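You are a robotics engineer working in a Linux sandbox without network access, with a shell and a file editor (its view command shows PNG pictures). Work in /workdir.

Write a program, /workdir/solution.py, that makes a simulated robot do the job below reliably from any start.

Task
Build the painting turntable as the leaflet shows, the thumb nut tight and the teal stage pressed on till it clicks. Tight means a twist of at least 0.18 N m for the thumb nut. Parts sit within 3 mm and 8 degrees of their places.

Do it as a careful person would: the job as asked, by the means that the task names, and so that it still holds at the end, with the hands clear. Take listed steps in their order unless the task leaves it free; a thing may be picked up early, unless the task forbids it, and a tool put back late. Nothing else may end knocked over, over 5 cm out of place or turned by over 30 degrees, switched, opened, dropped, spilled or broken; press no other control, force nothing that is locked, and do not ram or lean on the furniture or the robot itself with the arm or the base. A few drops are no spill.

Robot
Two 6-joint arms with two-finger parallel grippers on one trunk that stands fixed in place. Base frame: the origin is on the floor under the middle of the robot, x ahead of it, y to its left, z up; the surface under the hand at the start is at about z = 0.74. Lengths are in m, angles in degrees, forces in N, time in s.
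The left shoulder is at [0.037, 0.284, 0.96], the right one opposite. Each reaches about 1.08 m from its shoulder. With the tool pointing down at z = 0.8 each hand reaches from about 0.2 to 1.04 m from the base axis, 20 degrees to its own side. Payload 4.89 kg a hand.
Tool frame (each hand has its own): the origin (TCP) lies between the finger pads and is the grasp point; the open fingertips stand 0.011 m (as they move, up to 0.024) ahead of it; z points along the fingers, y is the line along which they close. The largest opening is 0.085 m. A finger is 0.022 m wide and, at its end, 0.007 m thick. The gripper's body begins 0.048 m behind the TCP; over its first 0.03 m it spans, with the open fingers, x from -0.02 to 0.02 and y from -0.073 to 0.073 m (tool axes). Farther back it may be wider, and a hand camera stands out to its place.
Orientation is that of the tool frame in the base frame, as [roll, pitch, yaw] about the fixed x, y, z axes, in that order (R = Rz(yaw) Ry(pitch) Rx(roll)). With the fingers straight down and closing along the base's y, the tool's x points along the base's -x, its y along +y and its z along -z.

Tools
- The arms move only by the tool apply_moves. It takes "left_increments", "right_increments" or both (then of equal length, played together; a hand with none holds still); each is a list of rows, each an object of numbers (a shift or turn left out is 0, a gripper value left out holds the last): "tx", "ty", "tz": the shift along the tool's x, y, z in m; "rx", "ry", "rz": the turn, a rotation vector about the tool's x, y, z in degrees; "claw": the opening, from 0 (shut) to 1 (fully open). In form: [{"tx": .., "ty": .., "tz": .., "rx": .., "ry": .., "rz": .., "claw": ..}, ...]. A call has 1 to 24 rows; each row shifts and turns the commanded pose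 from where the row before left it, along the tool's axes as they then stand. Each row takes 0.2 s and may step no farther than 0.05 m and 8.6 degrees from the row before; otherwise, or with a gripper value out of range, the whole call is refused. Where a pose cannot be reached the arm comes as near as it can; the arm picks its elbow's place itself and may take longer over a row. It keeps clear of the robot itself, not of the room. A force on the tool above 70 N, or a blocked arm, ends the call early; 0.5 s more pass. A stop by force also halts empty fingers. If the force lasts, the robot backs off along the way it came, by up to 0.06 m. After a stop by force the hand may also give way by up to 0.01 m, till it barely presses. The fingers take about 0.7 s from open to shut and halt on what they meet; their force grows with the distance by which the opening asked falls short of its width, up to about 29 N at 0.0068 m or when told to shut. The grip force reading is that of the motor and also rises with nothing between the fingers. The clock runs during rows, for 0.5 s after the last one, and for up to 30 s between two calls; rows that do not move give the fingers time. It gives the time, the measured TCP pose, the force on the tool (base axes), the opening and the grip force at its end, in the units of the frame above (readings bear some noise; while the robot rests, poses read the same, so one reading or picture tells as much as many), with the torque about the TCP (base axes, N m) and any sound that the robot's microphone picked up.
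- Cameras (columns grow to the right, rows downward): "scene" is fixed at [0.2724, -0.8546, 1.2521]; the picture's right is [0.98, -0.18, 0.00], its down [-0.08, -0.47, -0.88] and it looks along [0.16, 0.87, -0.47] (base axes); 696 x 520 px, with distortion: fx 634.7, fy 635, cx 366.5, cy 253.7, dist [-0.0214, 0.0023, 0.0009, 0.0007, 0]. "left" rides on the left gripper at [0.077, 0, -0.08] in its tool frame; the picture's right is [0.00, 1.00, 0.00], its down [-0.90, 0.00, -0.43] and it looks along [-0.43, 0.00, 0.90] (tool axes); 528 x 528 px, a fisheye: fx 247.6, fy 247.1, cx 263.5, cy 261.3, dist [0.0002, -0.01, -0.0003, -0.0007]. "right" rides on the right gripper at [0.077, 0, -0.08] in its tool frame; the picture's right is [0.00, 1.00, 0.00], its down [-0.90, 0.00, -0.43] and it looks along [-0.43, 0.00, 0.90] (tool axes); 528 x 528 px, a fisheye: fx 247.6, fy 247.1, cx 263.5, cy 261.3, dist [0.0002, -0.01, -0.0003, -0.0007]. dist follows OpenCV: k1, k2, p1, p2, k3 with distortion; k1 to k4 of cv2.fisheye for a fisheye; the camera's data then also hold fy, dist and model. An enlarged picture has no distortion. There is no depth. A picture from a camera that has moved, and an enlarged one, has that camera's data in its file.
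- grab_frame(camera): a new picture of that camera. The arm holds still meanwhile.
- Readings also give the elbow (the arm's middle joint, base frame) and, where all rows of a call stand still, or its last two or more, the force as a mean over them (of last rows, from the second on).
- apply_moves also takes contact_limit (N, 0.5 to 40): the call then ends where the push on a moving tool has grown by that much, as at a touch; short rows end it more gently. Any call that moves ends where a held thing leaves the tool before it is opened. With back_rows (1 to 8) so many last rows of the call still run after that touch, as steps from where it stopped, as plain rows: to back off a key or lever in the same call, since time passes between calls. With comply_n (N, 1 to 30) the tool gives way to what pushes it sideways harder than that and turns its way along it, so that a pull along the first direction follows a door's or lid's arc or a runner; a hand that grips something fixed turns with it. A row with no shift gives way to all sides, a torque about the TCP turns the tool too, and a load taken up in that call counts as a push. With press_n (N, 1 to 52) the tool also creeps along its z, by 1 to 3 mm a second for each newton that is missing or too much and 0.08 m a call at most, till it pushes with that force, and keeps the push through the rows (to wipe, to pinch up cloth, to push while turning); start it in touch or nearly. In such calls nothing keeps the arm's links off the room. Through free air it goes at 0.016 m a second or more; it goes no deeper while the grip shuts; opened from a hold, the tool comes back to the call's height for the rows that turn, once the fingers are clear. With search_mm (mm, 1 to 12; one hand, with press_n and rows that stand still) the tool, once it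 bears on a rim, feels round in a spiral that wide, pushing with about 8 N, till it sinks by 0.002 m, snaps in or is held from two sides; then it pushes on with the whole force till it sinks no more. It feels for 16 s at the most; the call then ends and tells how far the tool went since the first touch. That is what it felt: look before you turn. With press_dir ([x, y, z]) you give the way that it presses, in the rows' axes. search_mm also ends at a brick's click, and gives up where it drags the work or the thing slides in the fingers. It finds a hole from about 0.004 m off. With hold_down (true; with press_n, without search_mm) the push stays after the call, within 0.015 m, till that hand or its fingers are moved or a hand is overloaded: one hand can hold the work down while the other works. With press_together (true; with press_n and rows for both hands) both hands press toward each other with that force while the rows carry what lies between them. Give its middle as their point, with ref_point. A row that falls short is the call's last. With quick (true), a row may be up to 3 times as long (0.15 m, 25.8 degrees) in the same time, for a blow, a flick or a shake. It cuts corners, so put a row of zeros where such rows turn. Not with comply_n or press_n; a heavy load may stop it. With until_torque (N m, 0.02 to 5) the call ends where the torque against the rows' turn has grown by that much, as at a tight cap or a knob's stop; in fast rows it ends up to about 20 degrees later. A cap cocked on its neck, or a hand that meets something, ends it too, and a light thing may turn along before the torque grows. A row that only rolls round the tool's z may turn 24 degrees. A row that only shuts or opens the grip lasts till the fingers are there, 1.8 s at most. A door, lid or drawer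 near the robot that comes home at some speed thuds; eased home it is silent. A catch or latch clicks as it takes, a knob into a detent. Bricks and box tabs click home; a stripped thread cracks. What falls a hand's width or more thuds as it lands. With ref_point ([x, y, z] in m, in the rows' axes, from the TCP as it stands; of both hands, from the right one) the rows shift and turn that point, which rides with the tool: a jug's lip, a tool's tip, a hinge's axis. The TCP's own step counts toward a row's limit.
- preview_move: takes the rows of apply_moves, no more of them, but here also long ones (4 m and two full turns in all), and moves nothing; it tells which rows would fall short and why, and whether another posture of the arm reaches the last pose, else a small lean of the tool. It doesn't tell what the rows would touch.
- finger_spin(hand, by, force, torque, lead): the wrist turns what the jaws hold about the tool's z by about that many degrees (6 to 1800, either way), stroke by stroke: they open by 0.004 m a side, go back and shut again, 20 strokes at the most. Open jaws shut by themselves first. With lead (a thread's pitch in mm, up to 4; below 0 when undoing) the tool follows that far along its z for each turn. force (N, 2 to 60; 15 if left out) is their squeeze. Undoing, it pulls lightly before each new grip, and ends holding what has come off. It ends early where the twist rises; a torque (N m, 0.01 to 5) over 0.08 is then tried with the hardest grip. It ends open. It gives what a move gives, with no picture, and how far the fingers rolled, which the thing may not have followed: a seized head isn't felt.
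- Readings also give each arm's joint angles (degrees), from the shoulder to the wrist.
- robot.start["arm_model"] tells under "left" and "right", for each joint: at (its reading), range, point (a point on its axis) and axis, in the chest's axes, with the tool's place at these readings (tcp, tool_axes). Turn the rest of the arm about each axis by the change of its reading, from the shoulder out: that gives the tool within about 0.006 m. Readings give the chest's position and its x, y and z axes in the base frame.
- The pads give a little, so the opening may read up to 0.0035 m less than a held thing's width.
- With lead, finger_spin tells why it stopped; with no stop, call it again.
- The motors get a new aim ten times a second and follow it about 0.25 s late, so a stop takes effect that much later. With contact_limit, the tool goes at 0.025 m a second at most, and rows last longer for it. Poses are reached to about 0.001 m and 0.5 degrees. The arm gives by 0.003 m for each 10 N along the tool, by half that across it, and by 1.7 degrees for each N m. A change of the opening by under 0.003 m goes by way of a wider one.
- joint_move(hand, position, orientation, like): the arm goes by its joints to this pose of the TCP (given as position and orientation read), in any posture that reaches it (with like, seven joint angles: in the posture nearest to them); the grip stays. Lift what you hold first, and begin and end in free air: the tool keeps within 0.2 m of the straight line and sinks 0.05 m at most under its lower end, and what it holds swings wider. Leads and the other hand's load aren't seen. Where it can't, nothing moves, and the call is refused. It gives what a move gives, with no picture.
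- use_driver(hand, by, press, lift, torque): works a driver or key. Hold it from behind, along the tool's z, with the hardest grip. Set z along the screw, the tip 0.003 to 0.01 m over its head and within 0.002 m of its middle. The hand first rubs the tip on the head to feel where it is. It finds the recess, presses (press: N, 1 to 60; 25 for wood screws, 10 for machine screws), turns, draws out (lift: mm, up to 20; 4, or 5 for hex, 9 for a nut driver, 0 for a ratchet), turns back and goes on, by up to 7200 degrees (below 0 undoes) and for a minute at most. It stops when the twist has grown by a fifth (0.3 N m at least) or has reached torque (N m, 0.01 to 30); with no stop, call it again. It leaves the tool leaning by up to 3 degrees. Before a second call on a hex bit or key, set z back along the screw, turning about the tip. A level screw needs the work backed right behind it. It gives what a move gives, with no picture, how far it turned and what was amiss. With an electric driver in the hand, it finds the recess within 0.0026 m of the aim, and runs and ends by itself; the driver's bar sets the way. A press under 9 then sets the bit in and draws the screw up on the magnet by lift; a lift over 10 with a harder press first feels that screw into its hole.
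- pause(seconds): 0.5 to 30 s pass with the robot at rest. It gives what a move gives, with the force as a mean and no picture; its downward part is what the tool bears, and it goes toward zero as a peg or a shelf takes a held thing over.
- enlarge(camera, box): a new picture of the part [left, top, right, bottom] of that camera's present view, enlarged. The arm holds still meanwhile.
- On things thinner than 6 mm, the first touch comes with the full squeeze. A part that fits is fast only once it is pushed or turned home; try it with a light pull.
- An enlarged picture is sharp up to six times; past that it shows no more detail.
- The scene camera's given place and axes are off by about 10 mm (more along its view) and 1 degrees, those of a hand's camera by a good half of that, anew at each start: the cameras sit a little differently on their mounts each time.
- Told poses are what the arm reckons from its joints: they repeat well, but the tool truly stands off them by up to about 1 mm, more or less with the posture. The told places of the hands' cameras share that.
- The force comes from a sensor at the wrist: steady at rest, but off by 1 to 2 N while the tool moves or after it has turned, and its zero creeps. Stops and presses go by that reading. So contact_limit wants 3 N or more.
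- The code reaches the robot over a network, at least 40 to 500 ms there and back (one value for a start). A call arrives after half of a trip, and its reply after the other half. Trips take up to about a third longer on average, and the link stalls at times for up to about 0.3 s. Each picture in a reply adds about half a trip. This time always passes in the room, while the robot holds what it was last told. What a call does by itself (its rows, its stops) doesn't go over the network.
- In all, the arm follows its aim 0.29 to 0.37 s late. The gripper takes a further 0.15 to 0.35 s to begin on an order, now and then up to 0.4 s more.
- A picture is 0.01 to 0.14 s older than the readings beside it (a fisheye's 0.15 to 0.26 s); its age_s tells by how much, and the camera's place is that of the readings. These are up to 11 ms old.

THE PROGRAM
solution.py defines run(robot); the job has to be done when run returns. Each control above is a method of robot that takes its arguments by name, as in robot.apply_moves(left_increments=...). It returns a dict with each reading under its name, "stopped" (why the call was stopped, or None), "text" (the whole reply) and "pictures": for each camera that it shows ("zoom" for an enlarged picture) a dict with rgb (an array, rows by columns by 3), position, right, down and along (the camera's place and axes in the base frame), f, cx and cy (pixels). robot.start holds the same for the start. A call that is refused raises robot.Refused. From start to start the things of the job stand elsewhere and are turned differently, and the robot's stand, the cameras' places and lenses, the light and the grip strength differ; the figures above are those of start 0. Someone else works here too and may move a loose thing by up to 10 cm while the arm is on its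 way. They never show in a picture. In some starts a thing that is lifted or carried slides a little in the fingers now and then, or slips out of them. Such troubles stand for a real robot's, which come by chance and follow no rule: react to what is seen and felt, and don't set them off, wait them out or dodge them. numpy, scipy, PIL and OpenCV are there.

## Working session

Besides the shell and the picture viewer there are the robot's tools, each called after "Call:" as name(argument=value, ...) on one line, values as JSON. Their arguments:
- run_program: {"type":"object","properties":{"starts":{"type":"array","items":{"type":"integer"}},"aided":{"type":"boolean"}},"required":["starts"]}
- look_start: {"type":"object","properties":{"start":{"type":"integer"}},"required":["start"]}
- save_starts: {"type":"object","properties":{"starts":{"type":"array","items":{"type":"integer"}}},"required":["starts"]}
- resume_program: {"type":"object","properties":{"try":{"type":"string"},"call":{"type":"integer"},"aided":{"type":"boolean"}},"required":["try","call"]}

Start 0 reads:
time: 0.0
left_position: [0.5214, 0.2056, 1.0444]
left_orientation: [180.0, 0.0, 179.9]
left_contact_force: [0.0, 0.0, 0.0]
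left_torque: [0.0, 0.0, 0.0]
left_opening: 0.0852
left_gripper_force: 0.1
left_joint angles: [9.7, 1.5, 0.0, 103.0, 104.5, 90.0, 9.6]
left_elbow: [0.07, 0.411, 1.3852]
right_position: [0.6331, -0.2052, 1.0725]
right_orientation: [180.0, 0.0, 180.0]
right_contact_force: [0.0, 0.0, 0.0]
right_torque: [0.0, 0.0, 0.0]
right_opening: 0.0852
right_gripper_force: 0.0
right_joint angles: [7.9, 14.9, 0.0, 83.3, 98.2, 90.0, 7.9]
right_elbow: [0.1669, -0.398, 1.3711]
chest position: [0.0001, -0.0001, 0.96]
chest axes: [[1.0, 0.0, 0.0], [0.0, 1.0, 0.0], [0.0, 0.0, 1.0]]
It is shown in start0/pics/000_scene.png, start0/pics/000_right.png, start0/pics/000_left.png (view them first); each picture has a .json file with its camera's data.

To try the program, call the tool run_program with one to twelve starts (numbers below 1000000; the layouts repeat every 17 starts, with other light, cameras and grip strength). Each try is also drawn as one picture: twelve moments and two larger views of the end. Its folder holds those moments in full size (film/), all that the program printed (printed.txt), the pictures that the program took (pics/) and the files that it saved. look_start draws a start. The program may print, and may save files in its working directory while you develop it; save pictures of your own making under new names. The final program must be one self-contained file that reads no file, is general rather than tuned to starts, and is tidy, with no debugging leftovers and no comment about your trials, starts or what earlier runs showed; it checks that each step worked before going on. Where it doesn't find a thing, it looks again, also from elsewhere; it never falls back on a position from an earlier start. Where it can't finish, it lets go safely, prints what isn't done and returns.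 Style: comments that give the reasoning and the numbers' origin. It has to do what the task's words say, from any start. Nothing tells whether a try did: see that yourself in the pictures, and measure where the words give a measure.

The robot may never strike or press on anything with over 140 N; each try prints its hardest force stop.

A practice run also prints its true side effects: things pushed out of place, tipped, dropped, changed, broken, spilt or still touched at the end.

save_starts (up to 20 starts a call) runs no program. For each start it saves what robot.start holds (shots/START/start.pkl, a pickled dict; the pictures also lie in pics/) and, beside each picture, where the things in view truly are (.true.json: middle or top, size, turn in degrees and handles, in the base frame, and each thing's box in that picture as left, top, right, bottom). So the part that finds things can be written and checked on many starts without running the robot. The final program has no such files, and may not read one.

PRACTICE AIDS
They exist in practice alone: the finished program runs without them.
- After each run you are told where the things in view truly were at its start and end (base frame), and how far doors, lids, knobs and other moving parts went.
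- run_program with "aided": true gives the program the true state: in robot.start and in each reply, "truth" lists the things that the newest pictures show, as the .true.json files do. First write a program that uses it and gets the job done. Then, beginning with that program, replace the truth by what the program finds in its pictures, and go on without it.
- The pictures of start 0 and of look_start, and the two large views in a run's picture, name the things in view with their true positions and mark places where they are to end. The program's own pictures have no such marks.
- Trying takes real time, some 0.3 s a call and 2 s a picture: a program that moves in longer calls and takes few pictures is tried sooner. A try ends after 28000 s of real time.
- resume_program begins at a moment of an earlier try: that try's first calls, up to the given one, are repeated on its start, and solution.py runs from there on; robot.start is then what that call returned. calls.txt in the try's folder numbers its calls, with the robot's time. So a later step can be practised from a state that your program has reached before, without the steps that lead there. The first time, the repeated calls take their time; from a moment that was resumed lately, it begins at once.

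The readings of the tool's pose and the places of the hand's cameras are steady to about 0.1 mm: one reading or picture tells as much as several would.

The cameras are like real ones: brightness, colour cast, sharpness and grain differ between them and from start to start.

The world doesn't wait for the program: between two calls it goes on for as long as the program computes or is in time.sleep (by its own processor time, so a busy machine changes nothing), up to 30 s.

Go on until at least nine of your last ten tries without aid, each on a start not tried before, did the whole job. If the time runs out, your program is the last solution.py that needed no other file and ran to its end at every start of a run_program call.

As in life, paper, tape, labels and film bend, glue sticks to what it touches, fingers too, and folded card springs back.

```bash
cd /workdir; ls -laR . | head -50; cat start0/pics/*.json; nproc; free -g; python3 -c "import cv2, scipy, numpy; print(cv2.__version__, scipy.__version__, numpy.__version__)"; pip list 2>/dev/null
```

```text
.:
total 16
drwxr-xr-x  4 agent agent 4096 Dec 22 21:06 .
drwxr-xr-x 22 root  root  4096 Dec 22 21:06 ..
drwxr-xr-x  2 agent agent 4096 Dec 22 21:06 pics
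drwxr-xr-x  3 agent agent 4096 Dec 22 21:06 start0

./pics:
total 8
drwxr-xr-x 2 agent agent 4096 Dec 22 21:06 .
drwxr-xr-x 4 agent agent 4096 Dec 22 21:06 ..

./start0:
total 12
drwxr-xr-x 3 agent agent 4096 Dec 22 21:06 .
drwxr-xr-x 4 agent agent 4096 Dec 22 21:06 ..
drwxr-xr-x 2 agent agent 4096 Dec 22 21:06 pics

./start0/pics:
total 1320
drwxr-xr-x 2 agent agent   4096 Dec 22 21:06 .
drwxr-xr-x 3 agent agent   4096 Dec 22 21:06 ..
-rw-r--r-- 1 agent agent    271 Jan  1  1970 000_left.json
-rw-r--r-- 1 agent agent 428251 Jan  1  1970 000_left.png
-rw-r--r-- 1 agent agent    273 Jan  1  1970 000_right.json
-rw-r--r-- 1 agent agent 349537 Jan  1  1970 000_right.png
-rw-r--r-- 1 agent agent    276 Jan  1  1970 000_scene.json
-rw-r--r-- 1 agent agent 545752 Jan  1  1970 000_scene.png
{"position": [0.4449, 0.2063, 1.124], "right": [0.0034, 1.0, -0.0012], "down": [0.9029, -0.0026, 0.4298], "along": [0.4298, -0.0026, -0.903], "f": 247.6, "cx": 263.5, "cy": 261.3, "fy": 247.1, "dist": [0.0002, -0.01, -0.0003, -0.0007], "model": "fisheye", "age_s": 0.189}{"position": [0.5548, -0.2047, 1.1523], "right": [0.0028, 1.0, -0.001], "down": [0.9031, -0.0021, 0.4295], "along": [0.4295, -0.0021, -0.9031], "f": 247.6, "cx": 263.5, "cy": 261.3, "fy": 247.1, "dist": [0.0002, -0.01, -0.0003, -0.0007], "model": "fisheye", "age_s": 0.176}{"position": [0.2724, -0.8546, 1.2521], "right": [0.9839, -0.1785, 0.0], "down": [-0.0844, -0.4655, -0.881], "along": [0.1572, 0.8669, -0.4731], "f": 634.7, "cx": 366.5, "cy": 253.7, "fy": 635.0, "dist": [-0.0214, 0.0023, 0.0009, 0.0007, 0], "model": "radial", "age_s": 0.114}2
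               total        used        free      shared  buff/cache   available
Mem:               3           0           3           0           0           3
Swap:              0           0           0
4.12.0 1.16.1 2.3.5
```

View /workdir/start0/pics/000_scene.png

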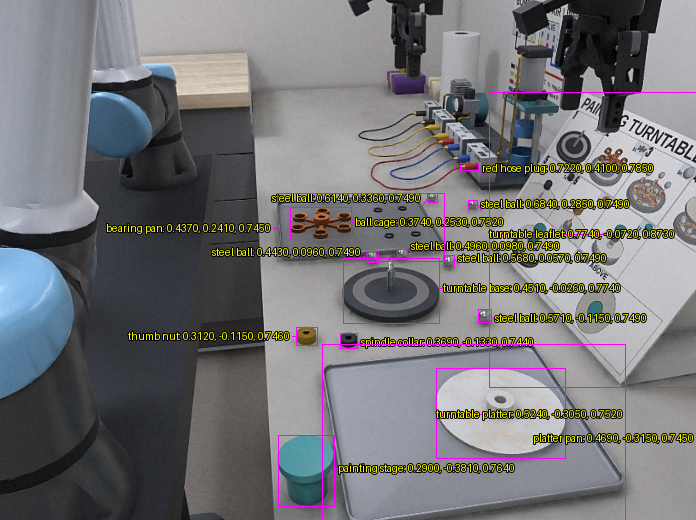

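View /workdir/start0/pics/000_right.png

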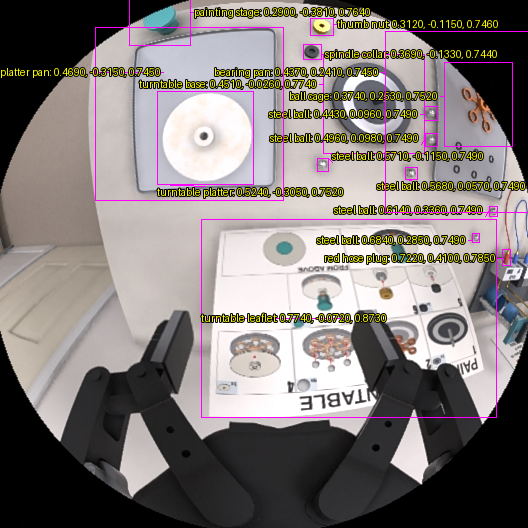

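View /workdir/start0/pics/000_left.png

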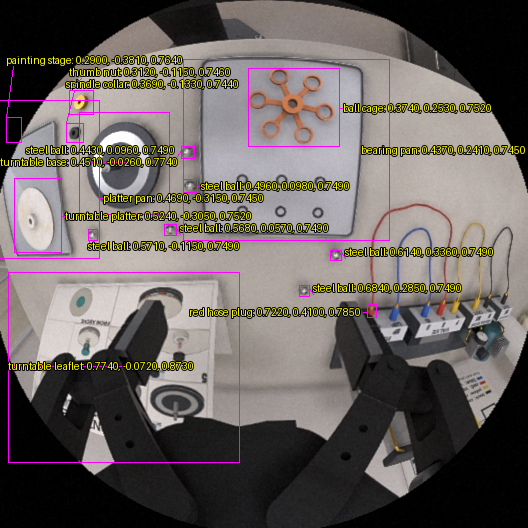

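Call:
save_starts(starts=[0,1,2,3,4,5,6,7,8,9,10,11,12,13,14,15,16])

```text
shots/0: start.pkl, pics/000_scene.true.json, pics/000_right.true.json, pics/000_left.true.json
shots/1: start.pkl, pics/000_scene.true.json, pics/000_right.true.json, pics/000_left.true.json
shots/2: start.pkl, pics/000_scene.true.json, pics/000_right.true.json, pics/000_left.true.json
shots/3: start.pkl, pics/000_scene.true.json, pics/000_right.true.json, pics/000_left.true.json
shots/4: start.pkl, pics/000_scene.true.json, pics/000_right.true.json, pics/000_left.true.json
shots/5: start.pkl, pics/000_scene.true.json, pics/000_right.true.json, pics/000_left.true.json
shots/6: start.pkl, pics/000_scene.true.json, pics/000_right.true.json, pics/000_left.true.json
shots/7: start.pkl, pics/000_scene.true.json, pics/000_right.true.json, pics/000_left.true.json
shots/8: start.pkl, pics/000_scene.true.json, pics/000_right.true.json, pics/000_left.true.json
shots/9: start.pkl, pics/000_scene.true.json, pics/000_right.true.json, pics/000_left.true.json
shots/10: start.pkl, pics/000_scene.true.json, pics/000_right.true.json, pics/000_left.true.json
shots/11: start.pkl, pics/000_scene.true.json, pics/000_right.true.json, pics/000_left.true.json
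shots/12: start.pkl, pics/000_scene.true.json, pics/000_right.true.json, pics/000_left.true.json
shots/13: start.pkl, pics/000_scene.true.json, pics/000_right.true.json, pics/000_left.true.json
shots/14: start.pkl, pics/000_scene.true.json, pics/000_right.true.json, pics/000_left.true.json
shots/15: start.pkl, pics/000_scene.true.json, pics/000_right.true.json, pics/000_left.true.json
shots/16: start.pkl, pics/000_scene.true.json, pics/000_right.true.json, pics/000_left.true.json
```

```bash
cd /workdir; ls -R shots | head -40; cat shots/0/pics/*scene*.true.json; python3 -c "
import pickle
d=pickle.load(open('shots/0/start.pkl','rb'))
for k,v in d.items():
    if k=='pictures':
        for c,p in v.items(): print(c,{a:b for a,b in p.items() if a!='rgb'})
    else: print(k,v)
"
```

```text
shots:
0
1
10
11
12
13
14
15
16
2
3
4
5
6
7
8
9

shots/0:
pics
start.pkl

shots/0/pics:
000_left.json
000_left.png
000_left.true.json
000_right.json
000_right.png
000_right.true.json
000_scene.json
000_scene.png
000_scene.true.json

shots/1:
pics
start.pkl

shots/1/pics:
000_left.json
{"time_s": 0.0, "things": [{"name": "turntable base", "centre": [0.451, -0.026, 0.774], "size": [0.15, 0.15, 0.069], "yaw": 93.0, "tilt": 0, "foot_top_z": [0.74, 0.809], "box": [343, 258, 439, 323]}, {"name": "ball cage", "centre": [0.374, 0.253, 0.752], "size": [0.127, 0.113, 0.017], "yaw": -158.0, "tilt": 0, "foot_top_z": [0.744, 0.761], "box": [290, 207, 351, 239]}, {"name": "steel ball", "centre": [0.568, 0.057, 0.749], "size": [0.019, 0.019, 0.019], "yaw": -69.0, "tilt": 65, "foot_top_z": [0.736, 0.763], "box": [443, 255, 454, 267]}, {"name": "steel ball", "centre": [0.496, 0.098, 0.749], "size": [0.019, 0.019, 0.019], "yaw": -23.0, "tilt": 0, "foot_top_z": [0.74, 0.759], "box": [397, 249, 407, 259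]}, {"name": "steel ball", "centre": [0.684, 0.285, 0.749], "size": [0.019, 0.019, 0.019], "yaw": -135.0, "tilt": 0, "foot_top_z": [0.74, 0.759], "box": [468, 200, 477, 209]}, {"name": "steel ball", "centre": [0.614, 0.336, 0.749], "size": [0.019, 0.019, 0.019], "yaw": -114.0, "tilt": 0, "foot_top_z": [0.74, 0.759], "box": [427, 193, 437, 202]}, {"name": "steel ball", "centre": [0.443, 0.096, 0.749], "size": [0.019, 0.019, 0.019], "yaw": 110.0, "tilt": 0, "foot_top_z": [0.74, 0.759], "box": [367, 251, 378, 262]}, {"name": "steel ball", "centre": [0.571, -0.115, 0.749], "size": [0.019, 0.019, 0.019], "yaw": 145.0, "tilt": 0, "foot_top_z": [0.74, 0.759], "box": [478, 309, 491, 322]}, {"name": "turntable platter", "centre": [0.524, -0.305, 0.752], "size": [0.15, 0.15, 0.017], "yaw": -90.0, "tilt": 0, "foot_top_z": [0.744, 0.761], "box": [436, 368, 565, 458]}, {"name": "spindle collar", "centre": [0.369, -0.133, 0.744], "size": [0.024, 0.024, 0.009], "yaw": -17.0, "tilt": 0, "foot_top_z": [0.74, 0.749], "box": [340, 333, 357, 348]}, {"name": "thumb nut", "centre": [0.312, -0.115, 0.746], "size": [0.028, 0.028, 0.012], "yaw": -107.0, "tilt": 0, "foot_top_z": [0.74, 0.752], "box": [296, 327, 317, 345]}, {"name": "painting stage", "centre": [0.29, -0.381, 0.764], "size": [0.056, 0.056, 0.048], "yaw": 73.0, "tilt": 0, "foot_top_z": [0.74, 0.788], "box": [278, 435, 334, 506]}, {"name": "turntable leaflet", "centre": [0.774, -0.072, 0.873], "size": [0.42, 0.193, 0.265], "yaw": -87.0, "tilt": 0, "foot_top_z": [0.74, 1.005], "box": [489, 92, 738, 387]}, {"name": "bearing pan", "centre": [0.437, 0.241, 0.745], "size": [0.25, 0.29, 0.011], "yaw": -91.0, "tilt": 0, "foot_top_z": [0.74, 0.751], "box": [277, 193, 444, 261]}, {"name": "platter pan", "centre": [0.469, -0.315, 0.745], "size":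 [0.25, 0.29, 0.011], "yaw": -90.0, "tilt": 0, "foot_top_z": [0.74, 0.751], "box": [322, 344, 625, 528]}, {"name": "red hose plug", "centre": [0.722, 0.41, 0.785], "size": [0.015, 0.015, 0.05], "yaw": -90.0, "tilt": 90, "foot_top_z": [0.777, 0.793], "box": [460, 163, 478, 170]}]}stopped None
text time: 0.0
left_position: [0.5214, 0.2056, 1.0444]
left_orientation: [180.0, 0.0, 179.9]
left_contact_force: [0.0, 0.0, 0.0]
left_torque: [0.0, 0.0, 0.0]
left_opening: 0.0852
left_gripper_force: 0.1
left_joint angles: [9.7, 1.5, 0.0, 103.0, 104.5, 90.0, 9.6]
left_elbow: [0.07, 0.411, 1.3852]
right_position: [0.6331, -0.2052, 1.0725]
right_orientation: [180.0, 0.0, 180.0]
right_contact_force: [0.0, 0.0, 0.0]
right_torque: [0.0, 0.0, 0.0]
right_opening: 0.0852
right_gripper_force: 0.0
right_joint angles: [7.9, 14.9, 0.0, 83.3, 98.2, 90.0, 7.9]
right_elbow: [0.1669, -0.398, 1.3711]
chest position: [0.0001, -0.0001, 0.96]
chest axes: [[1.0, 0.0, 0.0], [0.0, 1.0, 0.0], [0.0, 0.0, 1.0]]
time 0.0
left_position [0.5214, 0.2056, 1.0444]
left_orientation [180.0, 0.0, 179.9]
left_contact_force [0.0, 0.0, 0.0]
left_torque [0.0, 0.0, 0.0]
left_opening 0.0852
left_gripper_force 0.1
left_joint angles [9.7, 1.5, 0.0, 103.0, 104.5, 90.0, 9.6]
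left_elbow [0.07, 0.411, 1.3852]
right_position [0.6331, -0.2052, 1.0725]
right_orientation [180.0, 0.0, 180.0]
right_contact_force [0.0, 0.0, 0.0]
right_torque [0.0, 0.0, 0.0]
right_opening 0.0852
right_gripper_force 0.0
right_joint angles [7.9, 14.9, 0.0, 83.3, 98.2, 90.0, 7.9]
right_elbow [0.1669, -0.398, 1.3711]
chest position [0.0001, -0.0001, 0.96]
chest axes [[1.0, 0.0, 0.0], [0.0, 1.0, 0.0], [0.0, 0.0, 1.0]]
scene {'position': array([ 0.2724, -0.8546,  1.2521]), 'right': array([ 0.9839, -0.1785,  0.    ]), 'down': array([-0.0844, -0.4655, -0.881 ]), 'along': array([ 0.1572,  0.8669, -0.4731]), 'f': 634.7, 'cx': 366.5, 'cy': 253.7, 'fy': 635.0, 'dist': array([-0.0214,  0.0023,  0.0009,  0.0007,  0.    ]), 'model': 'radial', 'age_s': 0.114}
right {'position': array([ 0.5548, -0.2047,  1.1523]), 'right': array([ 0.0028,  1.    , -0.001 ]), 'down': array([ 0.9031, -0.0021,  0.4295]), 'along': array([ 0.4295, -0.0021, -0.9031]), 'f': 247.6, 'cx': 263.5, 'cy': 261.3, 'fy': 247.1, 'dist': array([ 0.0002, -0.01  , -0.0003, -0.0007]), 'model': 'fisheye', 'age_s': 0.176}
left {'position': array([0.4449, 0.2063, 1.124 ]), 'right': array([ 0.0034,  1.    , -0.0012]), 'down': array([ 0.9029, -0.0026,  0.4298]), 'along': array([ 0.4298, -0.0026, -0.903 ]), 'f': 247.6, 'cx': 263.5, 'cy': 261.3, 'fy': 247.1, 'dist': array([ 0.0002, -0.01  , -0.0003, -0.0007]), 'model': 'fisheye', 'age_s': 0.189}
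arm_model {'left': {'at': [9.65, 1.52, 0.0, 103.02, 104.55, 89.97, 9.58], 'range': [[-170.0, 170.0], [-95.0, 112.0], [0.0, 0.0], [2.0, 164.0], [-66.0, 273.0], [-170.0, 170.0], [-175.0, 175.0]], 'point': [[0.06, 0.42, 0.0], [0.0369, 0.284, 0.0], [0.0369, 0.284, 0.0], [0.0699, 0.4112, 0.4249], [0.444, 0.3476, 0.3264], [0.4227, 0.2224, 0.3264], [0.5213, 0.2056, 0.2265]], 'axis': [[0.0, 0.0, -1.0], [0.1677, 0.9858, 0.0], [0.0, 0.0, 0.0], [0.1677, 0.9858, 0.0], [-0.1677, -0.9858, 0.0], [0.9858, -0.1677, 0.0001], [0.0, 0.0006, 1.0]], 'slides': [False, False, False, False, False, False, False], 'tcp': [0.5213, 0.2055, 0.0844], 'tool_axes': [[-1.0, 0.0012, 0.0], [0.0012, 1.0, -0.0006], [0.0, -0.0006, -1.0]]}, 'right': {'at': [7.91, 14.89, 0.0, 83.35, 98.24, 90.01, 7.93], 'range': [[-170.0, 170.0], [-95.0, 112.0], [0.0, 0.0], [2.0, 164.0], [-66.0, 273.0], [-170.0, 170.0], [-175.0, 175.0]], 'point': [[0.06, -0.42, 0.0], [0.041, -0.2833, 0.0], [0.041, -0.2833, 0.0], [0.1672, -0.398, 0.4107], [0.5515, -0.3447, 0.3545], [0.534, -0.2189, 0.3545], [0.6331, -0.2051, 0.2545]], 'axis': [[0.0, 0.0, 1.0], [-0.1376, 0.9905, 0.0], [0.0, 0.0, 0.0], [-0.1376, 0.9905, 0.0], [0.1376, -0.9905, 0.0], [-0.9905, -0.1376, 0.0], [0.0, -0.0001, -1.0]], 'slides': [False, False, False, False, False, False, False], 'tcp': [0.6331, -0.2051, 0.1125], 'tool_axes': [[-1.0, 0.0005, 0.0], [0.0005, 1.0, -0.0001], [0.0, -0.0001, -1.0]]}}
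```

```bash
cd /workdir; cat > dump.py <<'E'
import json,pickle,glob
for s in range(17):
    d=pickle.load(open(f'shots/{s}/start.pkl','rb'))
    print('==',s,d['left_position'],d['right_position'],d['chest position'],d['pictures']['scene']['position'],d['pictures']['scene']['along'])
    seen={}
    for f in glob.glob(f'shots/{s}/pics/*.true.json'):
        for t in json.load(open(f))['things']:
            seen.setdefault((t['name'],tuple(t['centre'])),[t,''])[1]+=f.split('_')[-1][0]
    for k,(t,c) in sorted(seen.items()):
        print('  ',t['name'],t['centre'],t['size'],t['yaw'],t['tilt'],t['foot_top_z'],c,{a:b for a,b in t.items() if a not in('name','centre','size','yaw','tilt','foot_top_z','box')} or '')
E
python3 dump.py | head -150
python3 -c "
from PIL import Image
W=Image.new('RGB',(696*3,520*3))
for i in range(9):
    W.paste(Image.open(f'shots/{i+1}/pics/000_scene.png'),(i%3*696,i//3*520))
W.save('m1.png')
for i in range(7):
    W.paste(Image.open(f'shots/{i+10}/pics/000_scene.png'),(i%3*696,i//3*520))
W.save('m2.png')
"
```

```text
== 0 [0.5214, 0.2056, 1.0444] [0.6331, -0.2052, 1.0725] [0.0001, -0.0001, 0.96] [ 0.2724 -0.8546  1.2521] [ 0.1572  0.8669 -0.4731]
   ball cage [0.374, 0.253, 0.752] [0.127, 0.113, 0.017] -158.0 0 [0.744, 0.761] srl 
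   bearing pan [0.437, 0.241, 0.745] [0.25, 0.29, 0.011] -91.0 0 [0.74, 0.751] srl 
   painting stage [0.29, -0.381, 0.764] [0.056, 0.056, 0.048] 73.0 0 [0.74, 0.788] srl 
   platter pan [0.469, -0.315, 0.745] [0.25, 0.29, 0.011] -90.0 0 [0.74, 0.751] srl 
   red hose plug [0.722, 0.41, 0.785] [0.015, 0.015, 0.05] -90.0 90 [0.777, 0.793] srl 
   spindle collar [0.369, -0.133, 0.744] [0.024, 0.024, 0.009] -17.0 0 [0.74, 0.749] srl 
   steel ball [0.443, 0.096, 0.749] [0.019, 0.019, 0.019] 110.0 0 [0.74, 0.759] srl 
   steel ball [0.496, 0.098, 0.749] [0.019, 0.019, 0.019] -23.0 0 [0.74, 0.759] srl 
   steel ball [0.568, 0.057, 0.749] [0.019, 0.019, 0.019] -69.0 65 [0.736, 0.763] srl 
   steel ball [0.571, -0.115, 0.749] [0.019, 0.019, 0.019] 145.0 0 [0.74, 0.759] srl 
   steel ball [0.614, 0.336, 0.749] [0.019, 0.019, 0.019] -114.0 0 [0.74, 0.759] srl 
   steel ball [0.684, 0.285, 0.749] [0.019, 0.019, 0.019] -135.0 0 [0.74, 0.759] srl 
   thumb nut [0.312, -0.115, 0.746] [0.028, 0.028, 0.012] -107.0 0 [0.74, 0.752] srl 
   turntable base [0.451, -0.026, 0.774] [0.15, 0.15, 0.069] 93.0 0 [0.74, 0.809] srl 
   turntable leaflet [0.774, -0.072, 0.873] [0.42, 0.193, 0.265] -87.0 0 [0.74, 1.005] srl 
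   turntable platter [0.524, -0.305, 0.752] [0.15, 0.15, 0.017] -90.0 0 [0.744, 0.761] srl 
== 1 [0.5473, 0.226, 1.0202] [0.5338, -0.1703, 1.0281] [0.0001, 0.0002, 0.9601] [0.0637 0.7666 1.0865] [ 0.5215 -0.8096 -0.2692]
   ball cage [0.453, 0.273, 0.752] [0.127, 0.113, 0.017] -146.0 0 [0.744, 0.761] srl 
   bearing pan [0.515, 0.236, 0.745] [0.25, 0.29, 0.011] -90.0 0 [0.74, 0.751] srl 
   painting stage [0.413, -0.312, 0.768] [0.056, 0.056, 0.048] 87.0 0 [0.744, 0.792] srl 
   platter pan [0.519, -0.315, 0.745] [0.25, 0.29, 0.011] -90.0 0 [0.74, 0.751] srl 
   red hose plug [0.772, 0.41, 0.785] [0.015, 0.015, 0.05] -90.0 90 [0.777, 0.793] srl 
   spindle collar [0.342, -0.143, 0.744] [0.024, 0.024, 0.009] 45.0 0 [0.74, 0.749] srl 
   steel ball [0.343, 0.065, 0.749] [0.019, 0.019, 0.019] -42.0 0 [0.74, 0.759] srl 
   steel ball [0.344, -0.018, 0.749] [0.019, 0.019, 0.019] -18.0 0 [0.74, 0.759] srl 
   steel ball [0.355, -0.071, 0.749] [0.019, 0.019, 0.019] -158.0 0 [0.74, 0.759] srl 
   steel ball [0.442, 0.076, 0.749] [0.019, 0.019, 0.019] -97.0 0 [0.74, 0.759] srl 
   steel ball [0.592, 0.307, 0.753] [0.019, 0.019, 0.019] 91.0 20 [0.741, 0.766] srl 
   steel ball [0.592, 0.328, 0.753] [0.019, 0.019, 0.019] -45.0 132 [0.737, 0.77] srl 
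   thumb nut [0.561, -0.509, 0.746] [0.028, 0.028, 0.012] -113.0 0 [0.74, 0.752] srl 
   turntable base [0.538, -0.037, 0.774] [0.15, 0.15, 0.069] 180.0 0 [0.74, 0.809] srl 
   turntable leaflet [0.815, -0.047, 0.873] [0.42, 0.193, 0.265] -99.0 0 [0.74, 1.005] srl 
   turntable platter [0.574, -0.305, 0.752] [0.15, 0.15, 0.017] -90.0 0 [0.744, 0.761] srl 
== 2 [0.6695, 0.1982, 0.9865] [0.5149, -0.2981, 1.0791] [-0.0001, -0.0001, 0.9599] [0.06   0.7793 1.2825] [ 0.3221 -0.8182 -0.4761]
   ball cage [0.355, 0.268, 0.752] [0.127, 0.113, 0.017] 72.0 0 [0.744, 0.761] srl 
   blue hose plug [0.672, 0.465, 0.785] [0.015, 0.015, 0.05] -90.0 90 [0.777, 0.793] srl 
   painting stage [0.303, -0.49, 0.764] [0.056, 0.056, 0.048] 37.0 0 [0.74, 0.788] srl 
   platter pan [0.419, -0.315, 0.745] [0.25, 0.29, 0.011] -90.0 0 [0.74, 0.751] srl 
   red hose plug [0.672, 0.41, 0.785] [0.015, 0.015, 0.05] -90.0 90 [0.777, 0.793] srl 
   spindle collar [0.332, -0.155, 0.744] [0.024, 0.024, 0.009] 160.0 0 [0.74, 0.749] srl 
   steel ball [0.244, 0.04, 0.749] [0.019, 0.019, 0.019] 106.0 0 [0.74, 0.759] srl 
   steel ball [0.284, 0.028, 0.749] [0.019, 0.019, 0.019] -156.0 0 [0.74, 0.759] srl 
   steel ball [0.41, 0.079, 0.749] [0.019, 0.019, 0.019] -77.0 0 [0.74, 0.759] srl 
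   steel ball [0.456, 0.373, 0.749] [0.019, 0.019, 0.019] -110.0 0 [0.74, 0.759] srl 
   steel ball [0.536, 0.077, 0.749] [0.019, 0.019, 0.019] -110.0 0 [0.74, 0.759] srl 
   steel ball [0.631, 0.326, 0.749] [0.019, 0.019, 0.019] -47.0 0 [0.74, 0.759] srl 
   thumb nut [0.27, -0.043, 0.746] [0.028, 0.028, 0.012] -38.0 0 [0.74, 0.752] srl 
   turntable base [0.463, -0.07, 0.774] [0.15, 0.15, 0.069] -90.0 0 [0.74, 0.809] srl 
   turntable leaflet [0.701, -0.111, 0.873] [0.42, 0.193, 0.265] -88.0 0 [0.74, 1.005] srl 
   turntable platter [0.474, -0.305, 0.752] [0.15, 0.15, 0.017] -90.0 0 [0.744, 0.761] srl 
== 3 [0.6583, 0.2882, 1.0894] [0.6435, -0.2972, 1.0437] [0.0001, -0.0002, 0.9598] [0.2581 0.8104 1.2531] [ 0.3885 -0.7945 -0.4667]
   ball cage [0.539, 0.306, 0.752] [0.127, 0.113, 0.017] 0.0 0 [0.744, 0.761] srl 
   bearing pan [0.554, 0.285, 0.745] [0.25, 0.29, 0.011] -90.0 0 [0.74, 0.751] srl 
   painting stage [0.398, -0.161, 0.764] [0.056, 0.056, 0.048] -91.0 0 [0.74, 0.788] srl 
   platter pan [0.576, -0.285, 0.745] [0.25, 0.29, 0.011] -90.0 0 [0.74, 0.751] srl 
   red hose plug [0.821, 0.46, 0.785] [0.015, 0.015, 0.05] -90.0 90 [0.777, 0.793] srl 
   spindle collar [0.626, -0.185, 0.748] [0.024, 0.024, 0.009] 81.0 0 [0.744, 0.753] srl 
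   steel ball [0.455, 0.173, 0.753] [0.019, 0.019, 0.019] 72.0 0 [0.744, 0.763] srl 
   steel ball [0.6, 0.424, 0.749] [0.019, 0.019, 0.019] 143.0 0 [0.74, 0.759] srl 
   steel ball [0.669, 0.201, 0.753] [0.019, 0.019, 0.019] -101.0 0 [0.744, 0.763] srl 
   steel ball [0.696, -0.004, 0.749] [0.019, 0.019, 0.019] -88.0 0 [0.74, 0.759] srl 
   steel ball [0.722, 0.268, 0.749] [0.019, 0.019, 0.019] -59.0 82 [0.737, 0.762] srl 
   steel ball [0.762, 0.4, 0.749] [0.019, 0.019, 0.019] -103.0 0 [0.74, 0.759] srl 
   thumb nut [0.422, 0.101, 0.746] [0.028, 0.028, 0.012] -173.0 0 [0.74, 0.752] srl 
   turntable base [0.588, 0.004, 0.774] [0.15, 0.15, 0.069] -96.0 0 [0.74, 0.809] srl 
   turntable leaflet [0.852, -0.027, 0.873] [0.42, 0.193, 0.265] -95.0 0 [0.74, 1.005] srl 
   turntable platter [0.617, -0.317, 0.752] [0.15, 0.15, 0.017] 175.0 0 [0.744, 0.761] srl 
== 4 [0.6283, 0.4105, 1.045] [0.5839, -0.2292, 1.0325] [0.0001, 0.0, 0.96] [0.2568 0.82   1.1639] [ 0.3298 -0.8804 -0.3408]
   ball cage [0.544, 0.217, 0.752] [0.127, 0.113, 0.017] 105.0 0 [0.744, 0.761] srl Traceback (most recent call last):
  File "/workdir/dump.py", line 10, in <module>
    print('  ',t['name'],t['centre'],t['size'],t['yaw'],t['tilt'],t['foot_top_z'],c,{a:b for a,b in t.items() if a not in('name','centre','size','yaw','tilt','foot_top_z','box')} or '')
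                                     ~^^^^^^^^
KeyError: 'size'
```

View /workdir/m1.png

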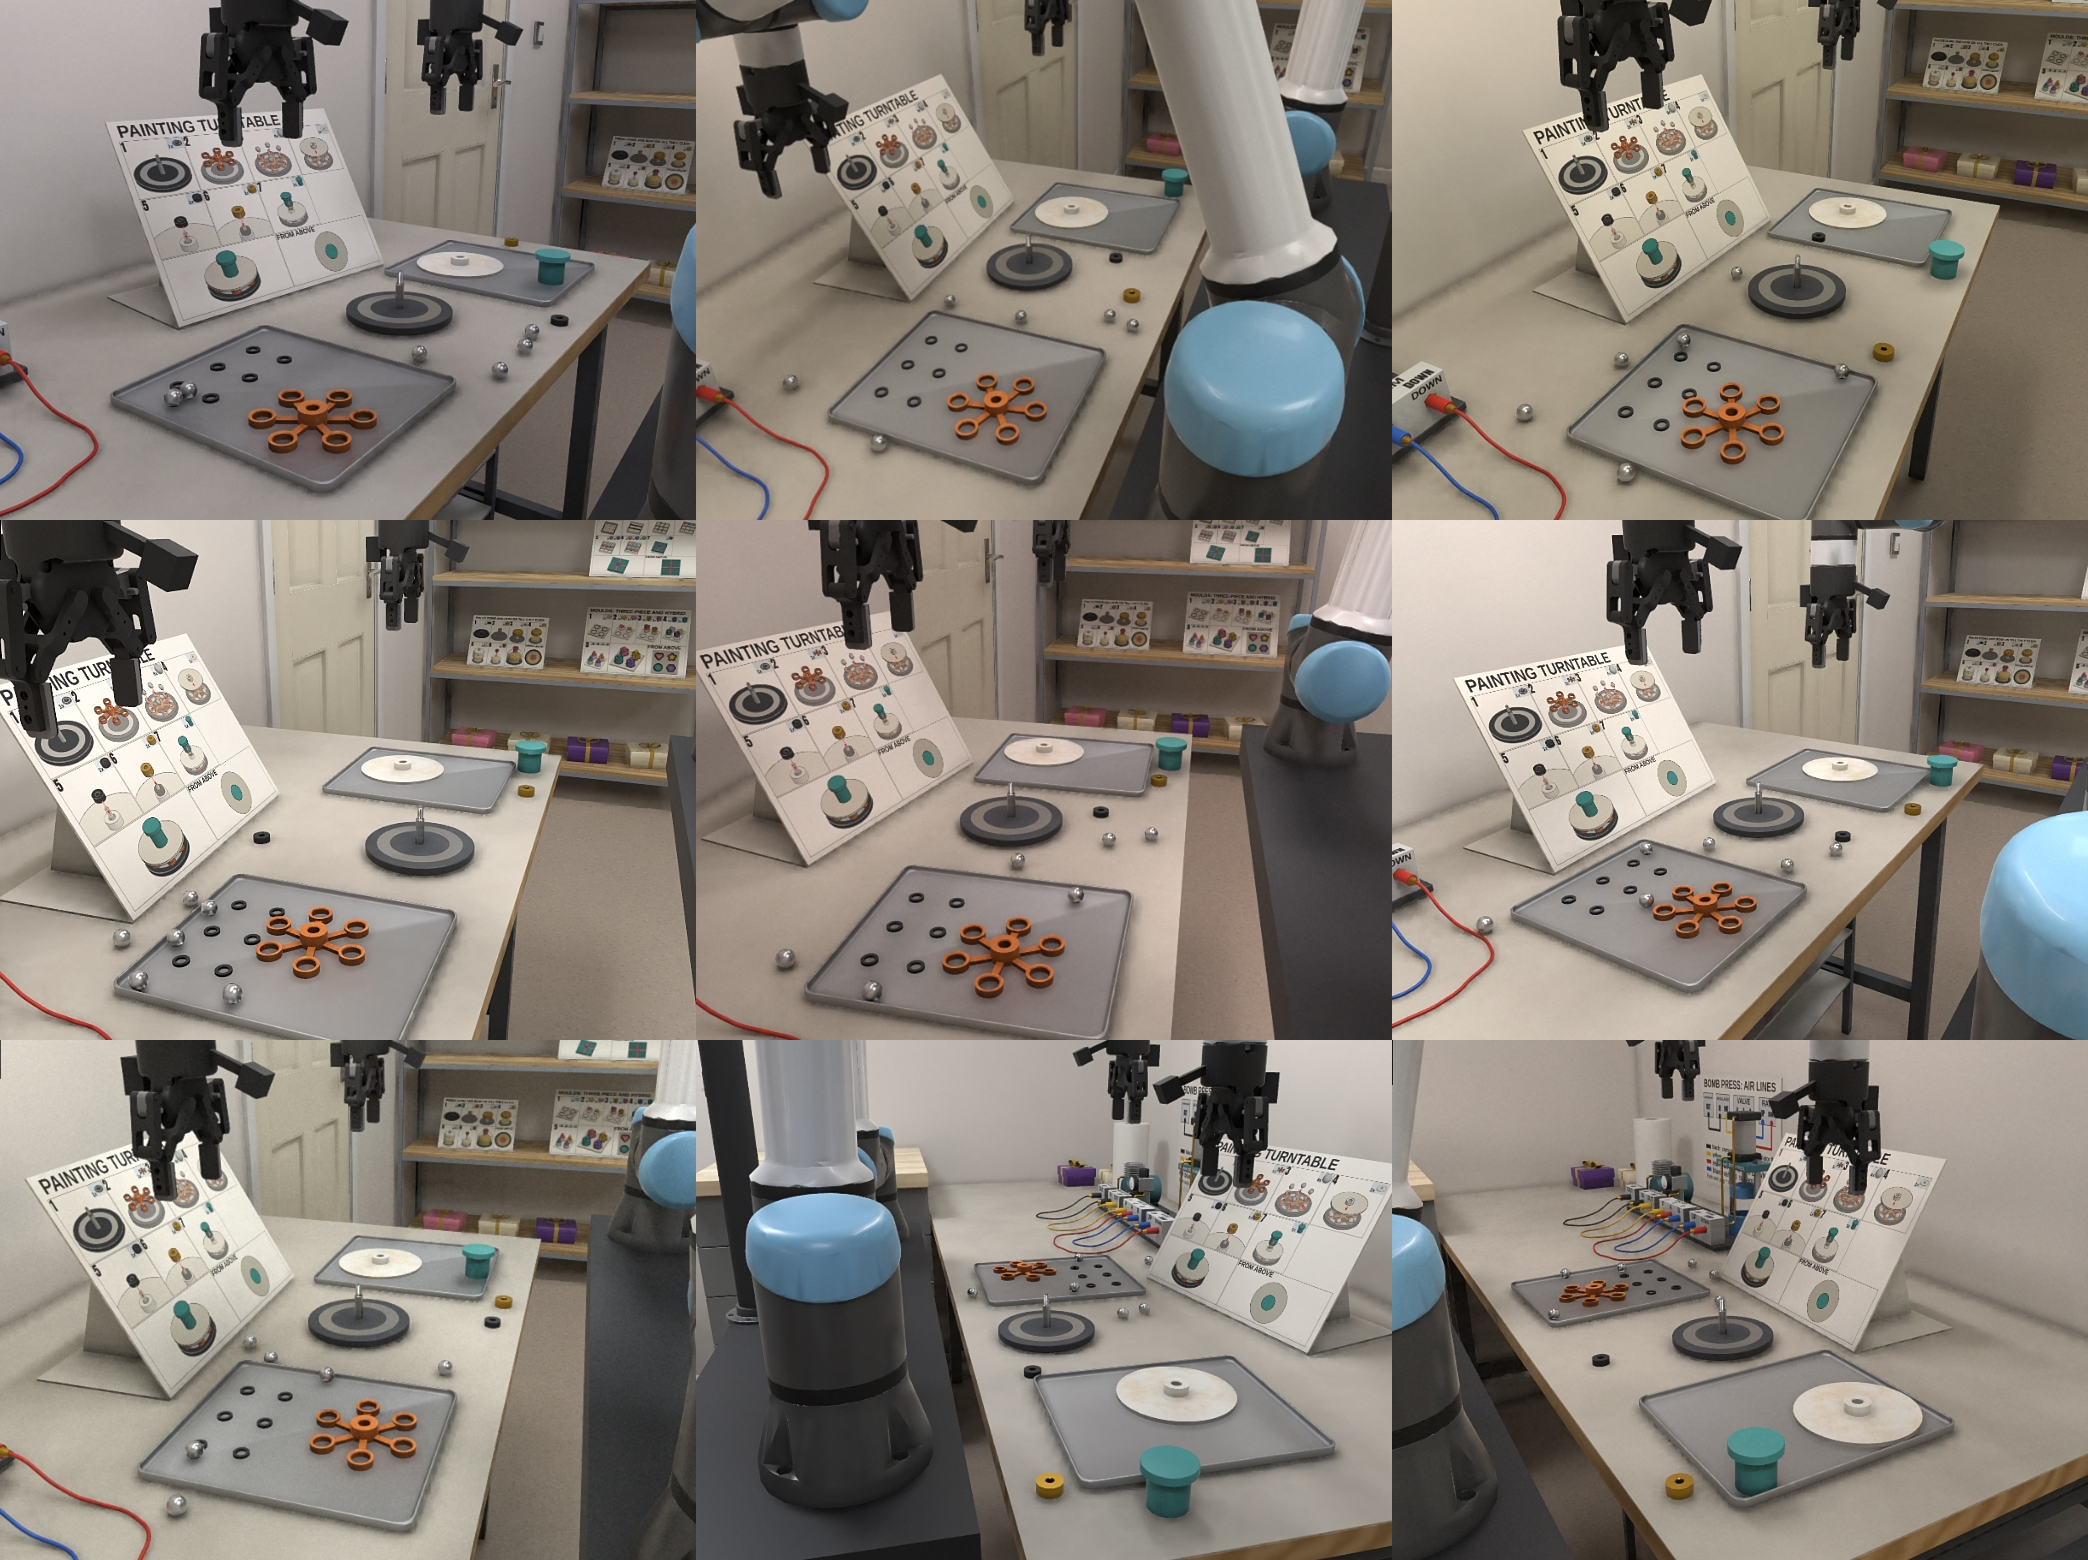

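```bash
cd /workdir; cat > dump.py <<'E'
import json,pickle,glob
def things(s):
    seen={}
    for f in glob.glob(f'shots/{s}/pics/*.true.json'):
        for t in json.load(open(f))['things']:
            seen.setdefault((t['name'],tuple(t.get('centre',t.get('top',[])))),[t,''])[1]+=f.split('_')[-1][0]
    return seen
if __name__=='__main__':
  for s in range(4,17):
    d=pickle.load(open(f'shots/{s}/start.pkl','rb'))
    print('==',s,d['left_position'],d['right_position'],d['pictures']['scene']['position'])
    out=[]
    for k,(t,c) in sorted(things(s).items()):
        if 'size' not in t: print(t); continue
        out.append(f"{t['name'].split()[-1]}{t['centre']}"+(f"y{t['yaw']}" if 'leaf' in t['name'] else '')+(f" TILT{t['tilt']}" if t['tilt'] and 'ball' not in t['name'].split()[-1] and 'plug' not in t['name'] else ''))
    print(' '.join(out))
E
python3 dump.py
```

```text
== 4 [0.6283, 0.4105, 1.045] [0.5839, -0.2292, 1.0325] [0.2568 0.82   1.1639]
{'name': 'blue air hose', 'centre': [0.726, 0.505, 0.755], 'corners': [[0.671, 0.528, 0.742], [0.674, 0.478, 0.742], [0.799, 0.465, 0.785], [0.799, 0.545, 0.785]], 'top_z': 0.785}
{'name': 'red air hose', 'centre': [0.691, 0.5, 0.751], 'corners': [[0.644, 0.582, 0.742], [0.639, 0.425, 0.742], [0.799, 0.41, 0.785], [0.799, 0.59, 0.785]], 'top_z': 0.785, 'box': [-1, 451, 118, 527]}
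cage[0.544, 0.217, 0.752] stage[0.403, -0.444, 0.764] pan[0.573, -0.33, 0.745] plug[0.822, 0.41, 0.785] collar[0.724, -0.006, 0.744] ball[0.576, 0.334, 0.753] ball[0.673, 0.346, 0.753] ball[0.681, 0.204, 0.753] ball[0.681, 0.27, 0.753] ball[0.719, 0.185, 0.749] ball[0.741, 0.284, 0.749] nut[0.391, -0.313, 0.746] base[0.5, -0.043, 0.774] platter[0.619, -0.354, 0.752]
== 5 [0.544, 0.1358, 1.0706] [0.4783, -0.2923, 1.0819] [0.2632 0.724  1.1743]
cage[0.427, 0.159, 0.752] pan[0.454, 0.135, 0.745] stage[0.291, -0.447, 0.764] pan[0.469, -0.415, 0.745] plug[0.721, 0.31, 0.785] collar[0.383, -0.213, 0.744] ball[0.301, -0.147, 0.749] ball[0.357, -0.117, 0.749] ball[0.375, 0.04, 0.753] ball[0.464, -0.031, 0.749] ball[0.53, 0.247, 0.753] ball[0.64, 0.216, 0.749] nut[0.305, -0.359, 0.746] base[0.506, -0.15, 0.774] leaflet[0.776, -0.191, 0.873]y-102.0 platter[0.526, -0.454, 0.752]
== 6 [0.5317, 0.1761, 1.0622] [0.5511, -0.2758, 0.9897] [0.0484 0.7339 1.1538]
cage[0.494, 0.175, 0.752] pan[0.554, 0.185, 0.745] stage[0.396, -0.442, 0.764] pan[0.569, -0.365, 0.745] plug[0.822, 0.36, 0.785] collar[0.445, -0.112, 0.744] ball[0.43, -0.057, 0.749] ball[0.464, 0.025, 0.749] ball[0.563, 0.205, 0.753] ball[0.6, 0.023, 0.749] ball[0.664, 0.091, 0.753] ball[0.694, 0.343, 0.749] nut[0.39, -0.271, 0.746] base[0.595, -0.108, 0.774] leaflet[0.842, 0.0, 0.873]y-86.0 platter[0.588, -0.401, 0.752]
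== 7 [0.5818, 0.223, 1.0193] [0.5391, -0.2663, 1.007] [0.1897 0.8833 1.2079]
cage[0.394, 0.225, 0.752] pan[0.454, 0.235, 0.745] stage[0.348, -0.302, 0.768] pan[0.469, -0.315, 0.745] plug[0.722, 0.41, 0.785] collar[0.297, -0.11, 0.744] ball[0.336, 0.056, 0.749] ball[0.474, 0.123, 0.753] ball[0.528, 0.393, 0.749] ball[0.553, 0.314, 0.753] ball[0.562, 0.096, 0.749] ball[0.61, 0.059, 0.749] nut[0.289, -0.188, 0.746] base[0.486, -0.05, 0.774] leaflet[0.742, 0.009, 0.873]y-89.0 platter[0.524, -0.305, 0.752]
== 8 [0.5257, 0.1944, 1.0538] [0.5189, -0.2128, 1.0122] [ 0.1325 -0.9608  1.1354]
cage[0.355, 0.289, 0.752] pan[0.405, 0.235, 0.745] stage[0.349, -0.478, 0.764] pan[0.419, -0.315, 0.745] plug[0.672, 0.41, 0.785] collar[0.28, -0.168, 0.744] ball[0.237, 0.17, 0.749] ball[0.421, 0.149, 0.753] ball[0.467, 0.009, 0.749] ball[0.481, 0.341, 0.753] ball[0.509, 0.022, 0.749] ball[0.622, 0.3, 0.749] nut[0.245, -0.43, 0.746] base[0.329, -0.033, 0.774] leaflet[0.723, 0.026, 0.873]y-77.0 platter[0.442, -0.276, 0.752]
== 9 [0.6344, 0.2635, 1.0769] [0.6219, -0.2453, 0.9879] [ 0.0653 -0.9598  1.1447]
cage[0.419, 0.175, 0.752] plug[0.722, 0.415, 0.785] stage[0.366, -0.469, 0.768] pan[0.475, -0.369, 0.745] plug[0.722, 0.36, 0.785] collar[0.334, -0.104, 0.744] ball[0.324, 0.089, 0.753] ball[0.405, 0.3, 0.753] ball[0.51, 0.282, 0.753] ball[0.586, 0.018, 0.749] ball[0.647, 0.248, 0.749] ball[0.648, 0.157, 0.749] nut[0.299, -0.436, 0.746] base[0.516, -0.124, 0.774] leaflet[0.75, -0.054, 0.873]y-91.0 platter[0.541, -0.408, 0.752]
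== 10 [0.6945, 0.3808, 1.0077] [0.525, -0.1966, 1.0612] [-1.0000e-04 -7.6720e-01  1.2184e+00]
{'name': 'blue air hose', 'centre': [0.626, 0.555, 0.755], 'corners': [[0.571, 0.578, 0.742], [0.574, 0.528, 0.742], [0.699, 0.515, 0.785], [0.699, 0.595, 0.785]], 'top_z': 0.785, 'box': [245, 156, 312, 194]}
cage[0.38, 0.248, 0.752] plug[0.722, 0.515, 0.785] plug[0.722, 0.595, 0.785] stage[0.286, -0.126, 0.764] plug[0.722, 0.46, 0.785] collar[0.605, -0.112, 0.744] ball[0.36, 0.103, 0.749] ball[0.376, 0.022, 0.749] ball[0.508, 0.126, 0.749] ball[0.554, 0.23, 0.753] ball[0.604, -0.038, 0.749] ball[0.607, 0.078, 0.749] nut[0.479, -0.365, 0.75] base[0.484, 0.01, 0.774] platter[0.524, -0.255, 0.752]
== 11 [0.6373, 0.2801, 1.02] [0.5828, -0.307, 1.0901] [0.206  0.7219 1.1306]
{'name': 'blue air hose', 'centre': [0.876, 0.455, 0.755], 'corners': [[0.821, 0.478, 0.742], [0.824, 0.429, 0.742], [0.949, 0.415, 0.785], [0.949, 0.495, 0.785]], 'top_z': 0.785}
{'name': 'red air hose', 'centre': [0.841, 0.45, 0.751], 'corners': [[0.794, 0.533, 0.742], [0.789, 0.375, 0.742], [0.949, 0.36, 0.785], [0.949, 0.54, 0.785]], 'top_z': 0.785, 'box': [-4, 345, 60, 454]}
cage[0.626, 0.228, 0.752] pan[0.704, 0.185, 0.745] stage[0.57, -0.169, 0.764] pan[0.719, -0.365, 0.745] collar[0.536, -0.24, 0.744] ball[0.648, 0.047, 0.749] ball[0.665, 0.116, 0.753] ball[0.735, 0.206, 0.753] ball[0.756, 0.276, 0.753] ball[0.764, 0.089, 0.753] ball[0.932, 0.242, 0.749] nut[0.585, -0.072, 0.746] base[0.737, -0.113, 0.774] platter[0.755, -0.322, 0.752]
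== 12 [0.6214, 0.2065, 1.0829] [0.6131, -0.3433, 1.0452] [ 0.0394 -0.791   1.2334]
cage[0.483, 0.189, 0.752] pan[0.554, 0.185, 0.745] plug[0.821, 0.415, 0.785] stage[0.506, -0.322, 0.768] pan[0.574, -0.374, 0.745] plug[0.821, 0.36, 0.785] collar[0.68, -0.204, 0.744] ball[0.437, 0.102, 0.753] ball[0.469, 0.013, 0.749] ball[0.561, -0.206, 0.749] ball[0.639, 0.151, 0.753] ball[0.641, 0.085, 0.753] ball[0.743, 0.199, 0.749] nut[0.394, -0.427, 0.746] base[0.602, -0.086, 0.774] platter[0.629, -0.363, 0.752]
== 13 [0.6715, 0.197, 0.9893] [0.5931, -0.4047, 0.9951] [0.3212 0.6989 1.2149]
cage[0.325, 0.051, 0.752] plug[0.672, 0.315, 0.785] plug[0.672, 0.395, 0.785] stage[0.291, -0.527, 0.768] plug[0.672, 0.26, 0.785] collar[0.306, -0.112, 0.744] ball[0.242, -0.14, 0.749] ball[0.422, 0.194, 0.753] ball[0.429, 0.051, 0.753] ball[0.469, 0.004, 0.753] ball[0.472, -0.07, 0.749] ball[0.502, 0.185, 0.753] nut[0.432, -0.368, 0.75] base[0.437, -0.209, 0.774] leaflet[0.725, -0.22, 0.873]y-100.0 platter[0.472, -0.493, 0.752]
== 14 [0.5276, 0.1886, 1.04] [0.6459, -0.3275, 1.0652] [ 0.026  -0.9492  1.0804]
cage[0.444, 0.225, 0.752] pan[0.504, 0.235, 0.745] stage[0.339, -0.366, 0.764] pan[0.519, -0.315, 0.745] plug[0.771, 0.41, 0.785] collar[0.395, -0.508, 0.744] ball[0.353, 0.005, 0.749] ball[0.402, -0.077, 0.749] ball[0.413, 0.065, 0.749] ball[0.484, 0.333, 0.753] ball[0.637, 0.05, 0.749] ball[0.661, 0.207, 0.749] nut[0.418, -0.274, 0.75] base[0.571, -0.062, 0.774] leaflet[0.825, -0.019, 0.873]y-86.0 platter[0.574, -0.305, 0.752]
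== 15 [0.5111, 0.3156, 1.0744] [0.6233, -0.2109, 1.0495] [ 0.0165 -0.8317  1.2122]
cage[0.315, 0.35, 0.752] pan[0.389, 0.31, 0.745] stage[0.303, -0.253, 0.768] pan[0.419, -0.265, 0.745] plug[0.672, 0.46, 0.785] collar[0.403, -0.424, 0.744] ball[0.261, 0.134, 0.749] ball[0.424, 0.242, 0.753] ball[0.425, 0.367, 0.753] ball[0.461, 0.204, 0.753] ball[0.536, -0.006, 0.749] ball[0.554, 0.138, 0.749] nut[0.258, -0.082, 0.746] base[0.396, 0.032, 0.774] leaflet[0.718, -0.072, 0.873]y-82.0 platter[0.477, -0.288, 0.752]
== 16 [0.5547, 0.0797, 1.0242] [0.5307, -0.2875, 1.0496] [0.2314 0.8369 1.1456]
cage[0.326, 0.197, 0.752] pan[0.404, 0.235, 0.745] stage[0.376, -0.494, 0.764] pan[0.419, -0.315, 0.745] plug[0.672, 0.41, 0.785] collar[0.26, -0.29, 0.744] ball[0.346, 0.346, 0.753] ball[0.47, 0.39, 0.749] ball[0.484, 0.165, 0.753] ball[0.556, -0.133, 0.749] ball[0.563, 0.183, 0.749] ball[0.632, 0.185, 0.749] nut[0.43, -0.41, 0.75] base[0.333, -0.034, 0.774] leaflet[0.703, -0.083, 0.873]y-93.0 platter[0.474, -0.305, 0.752]
```

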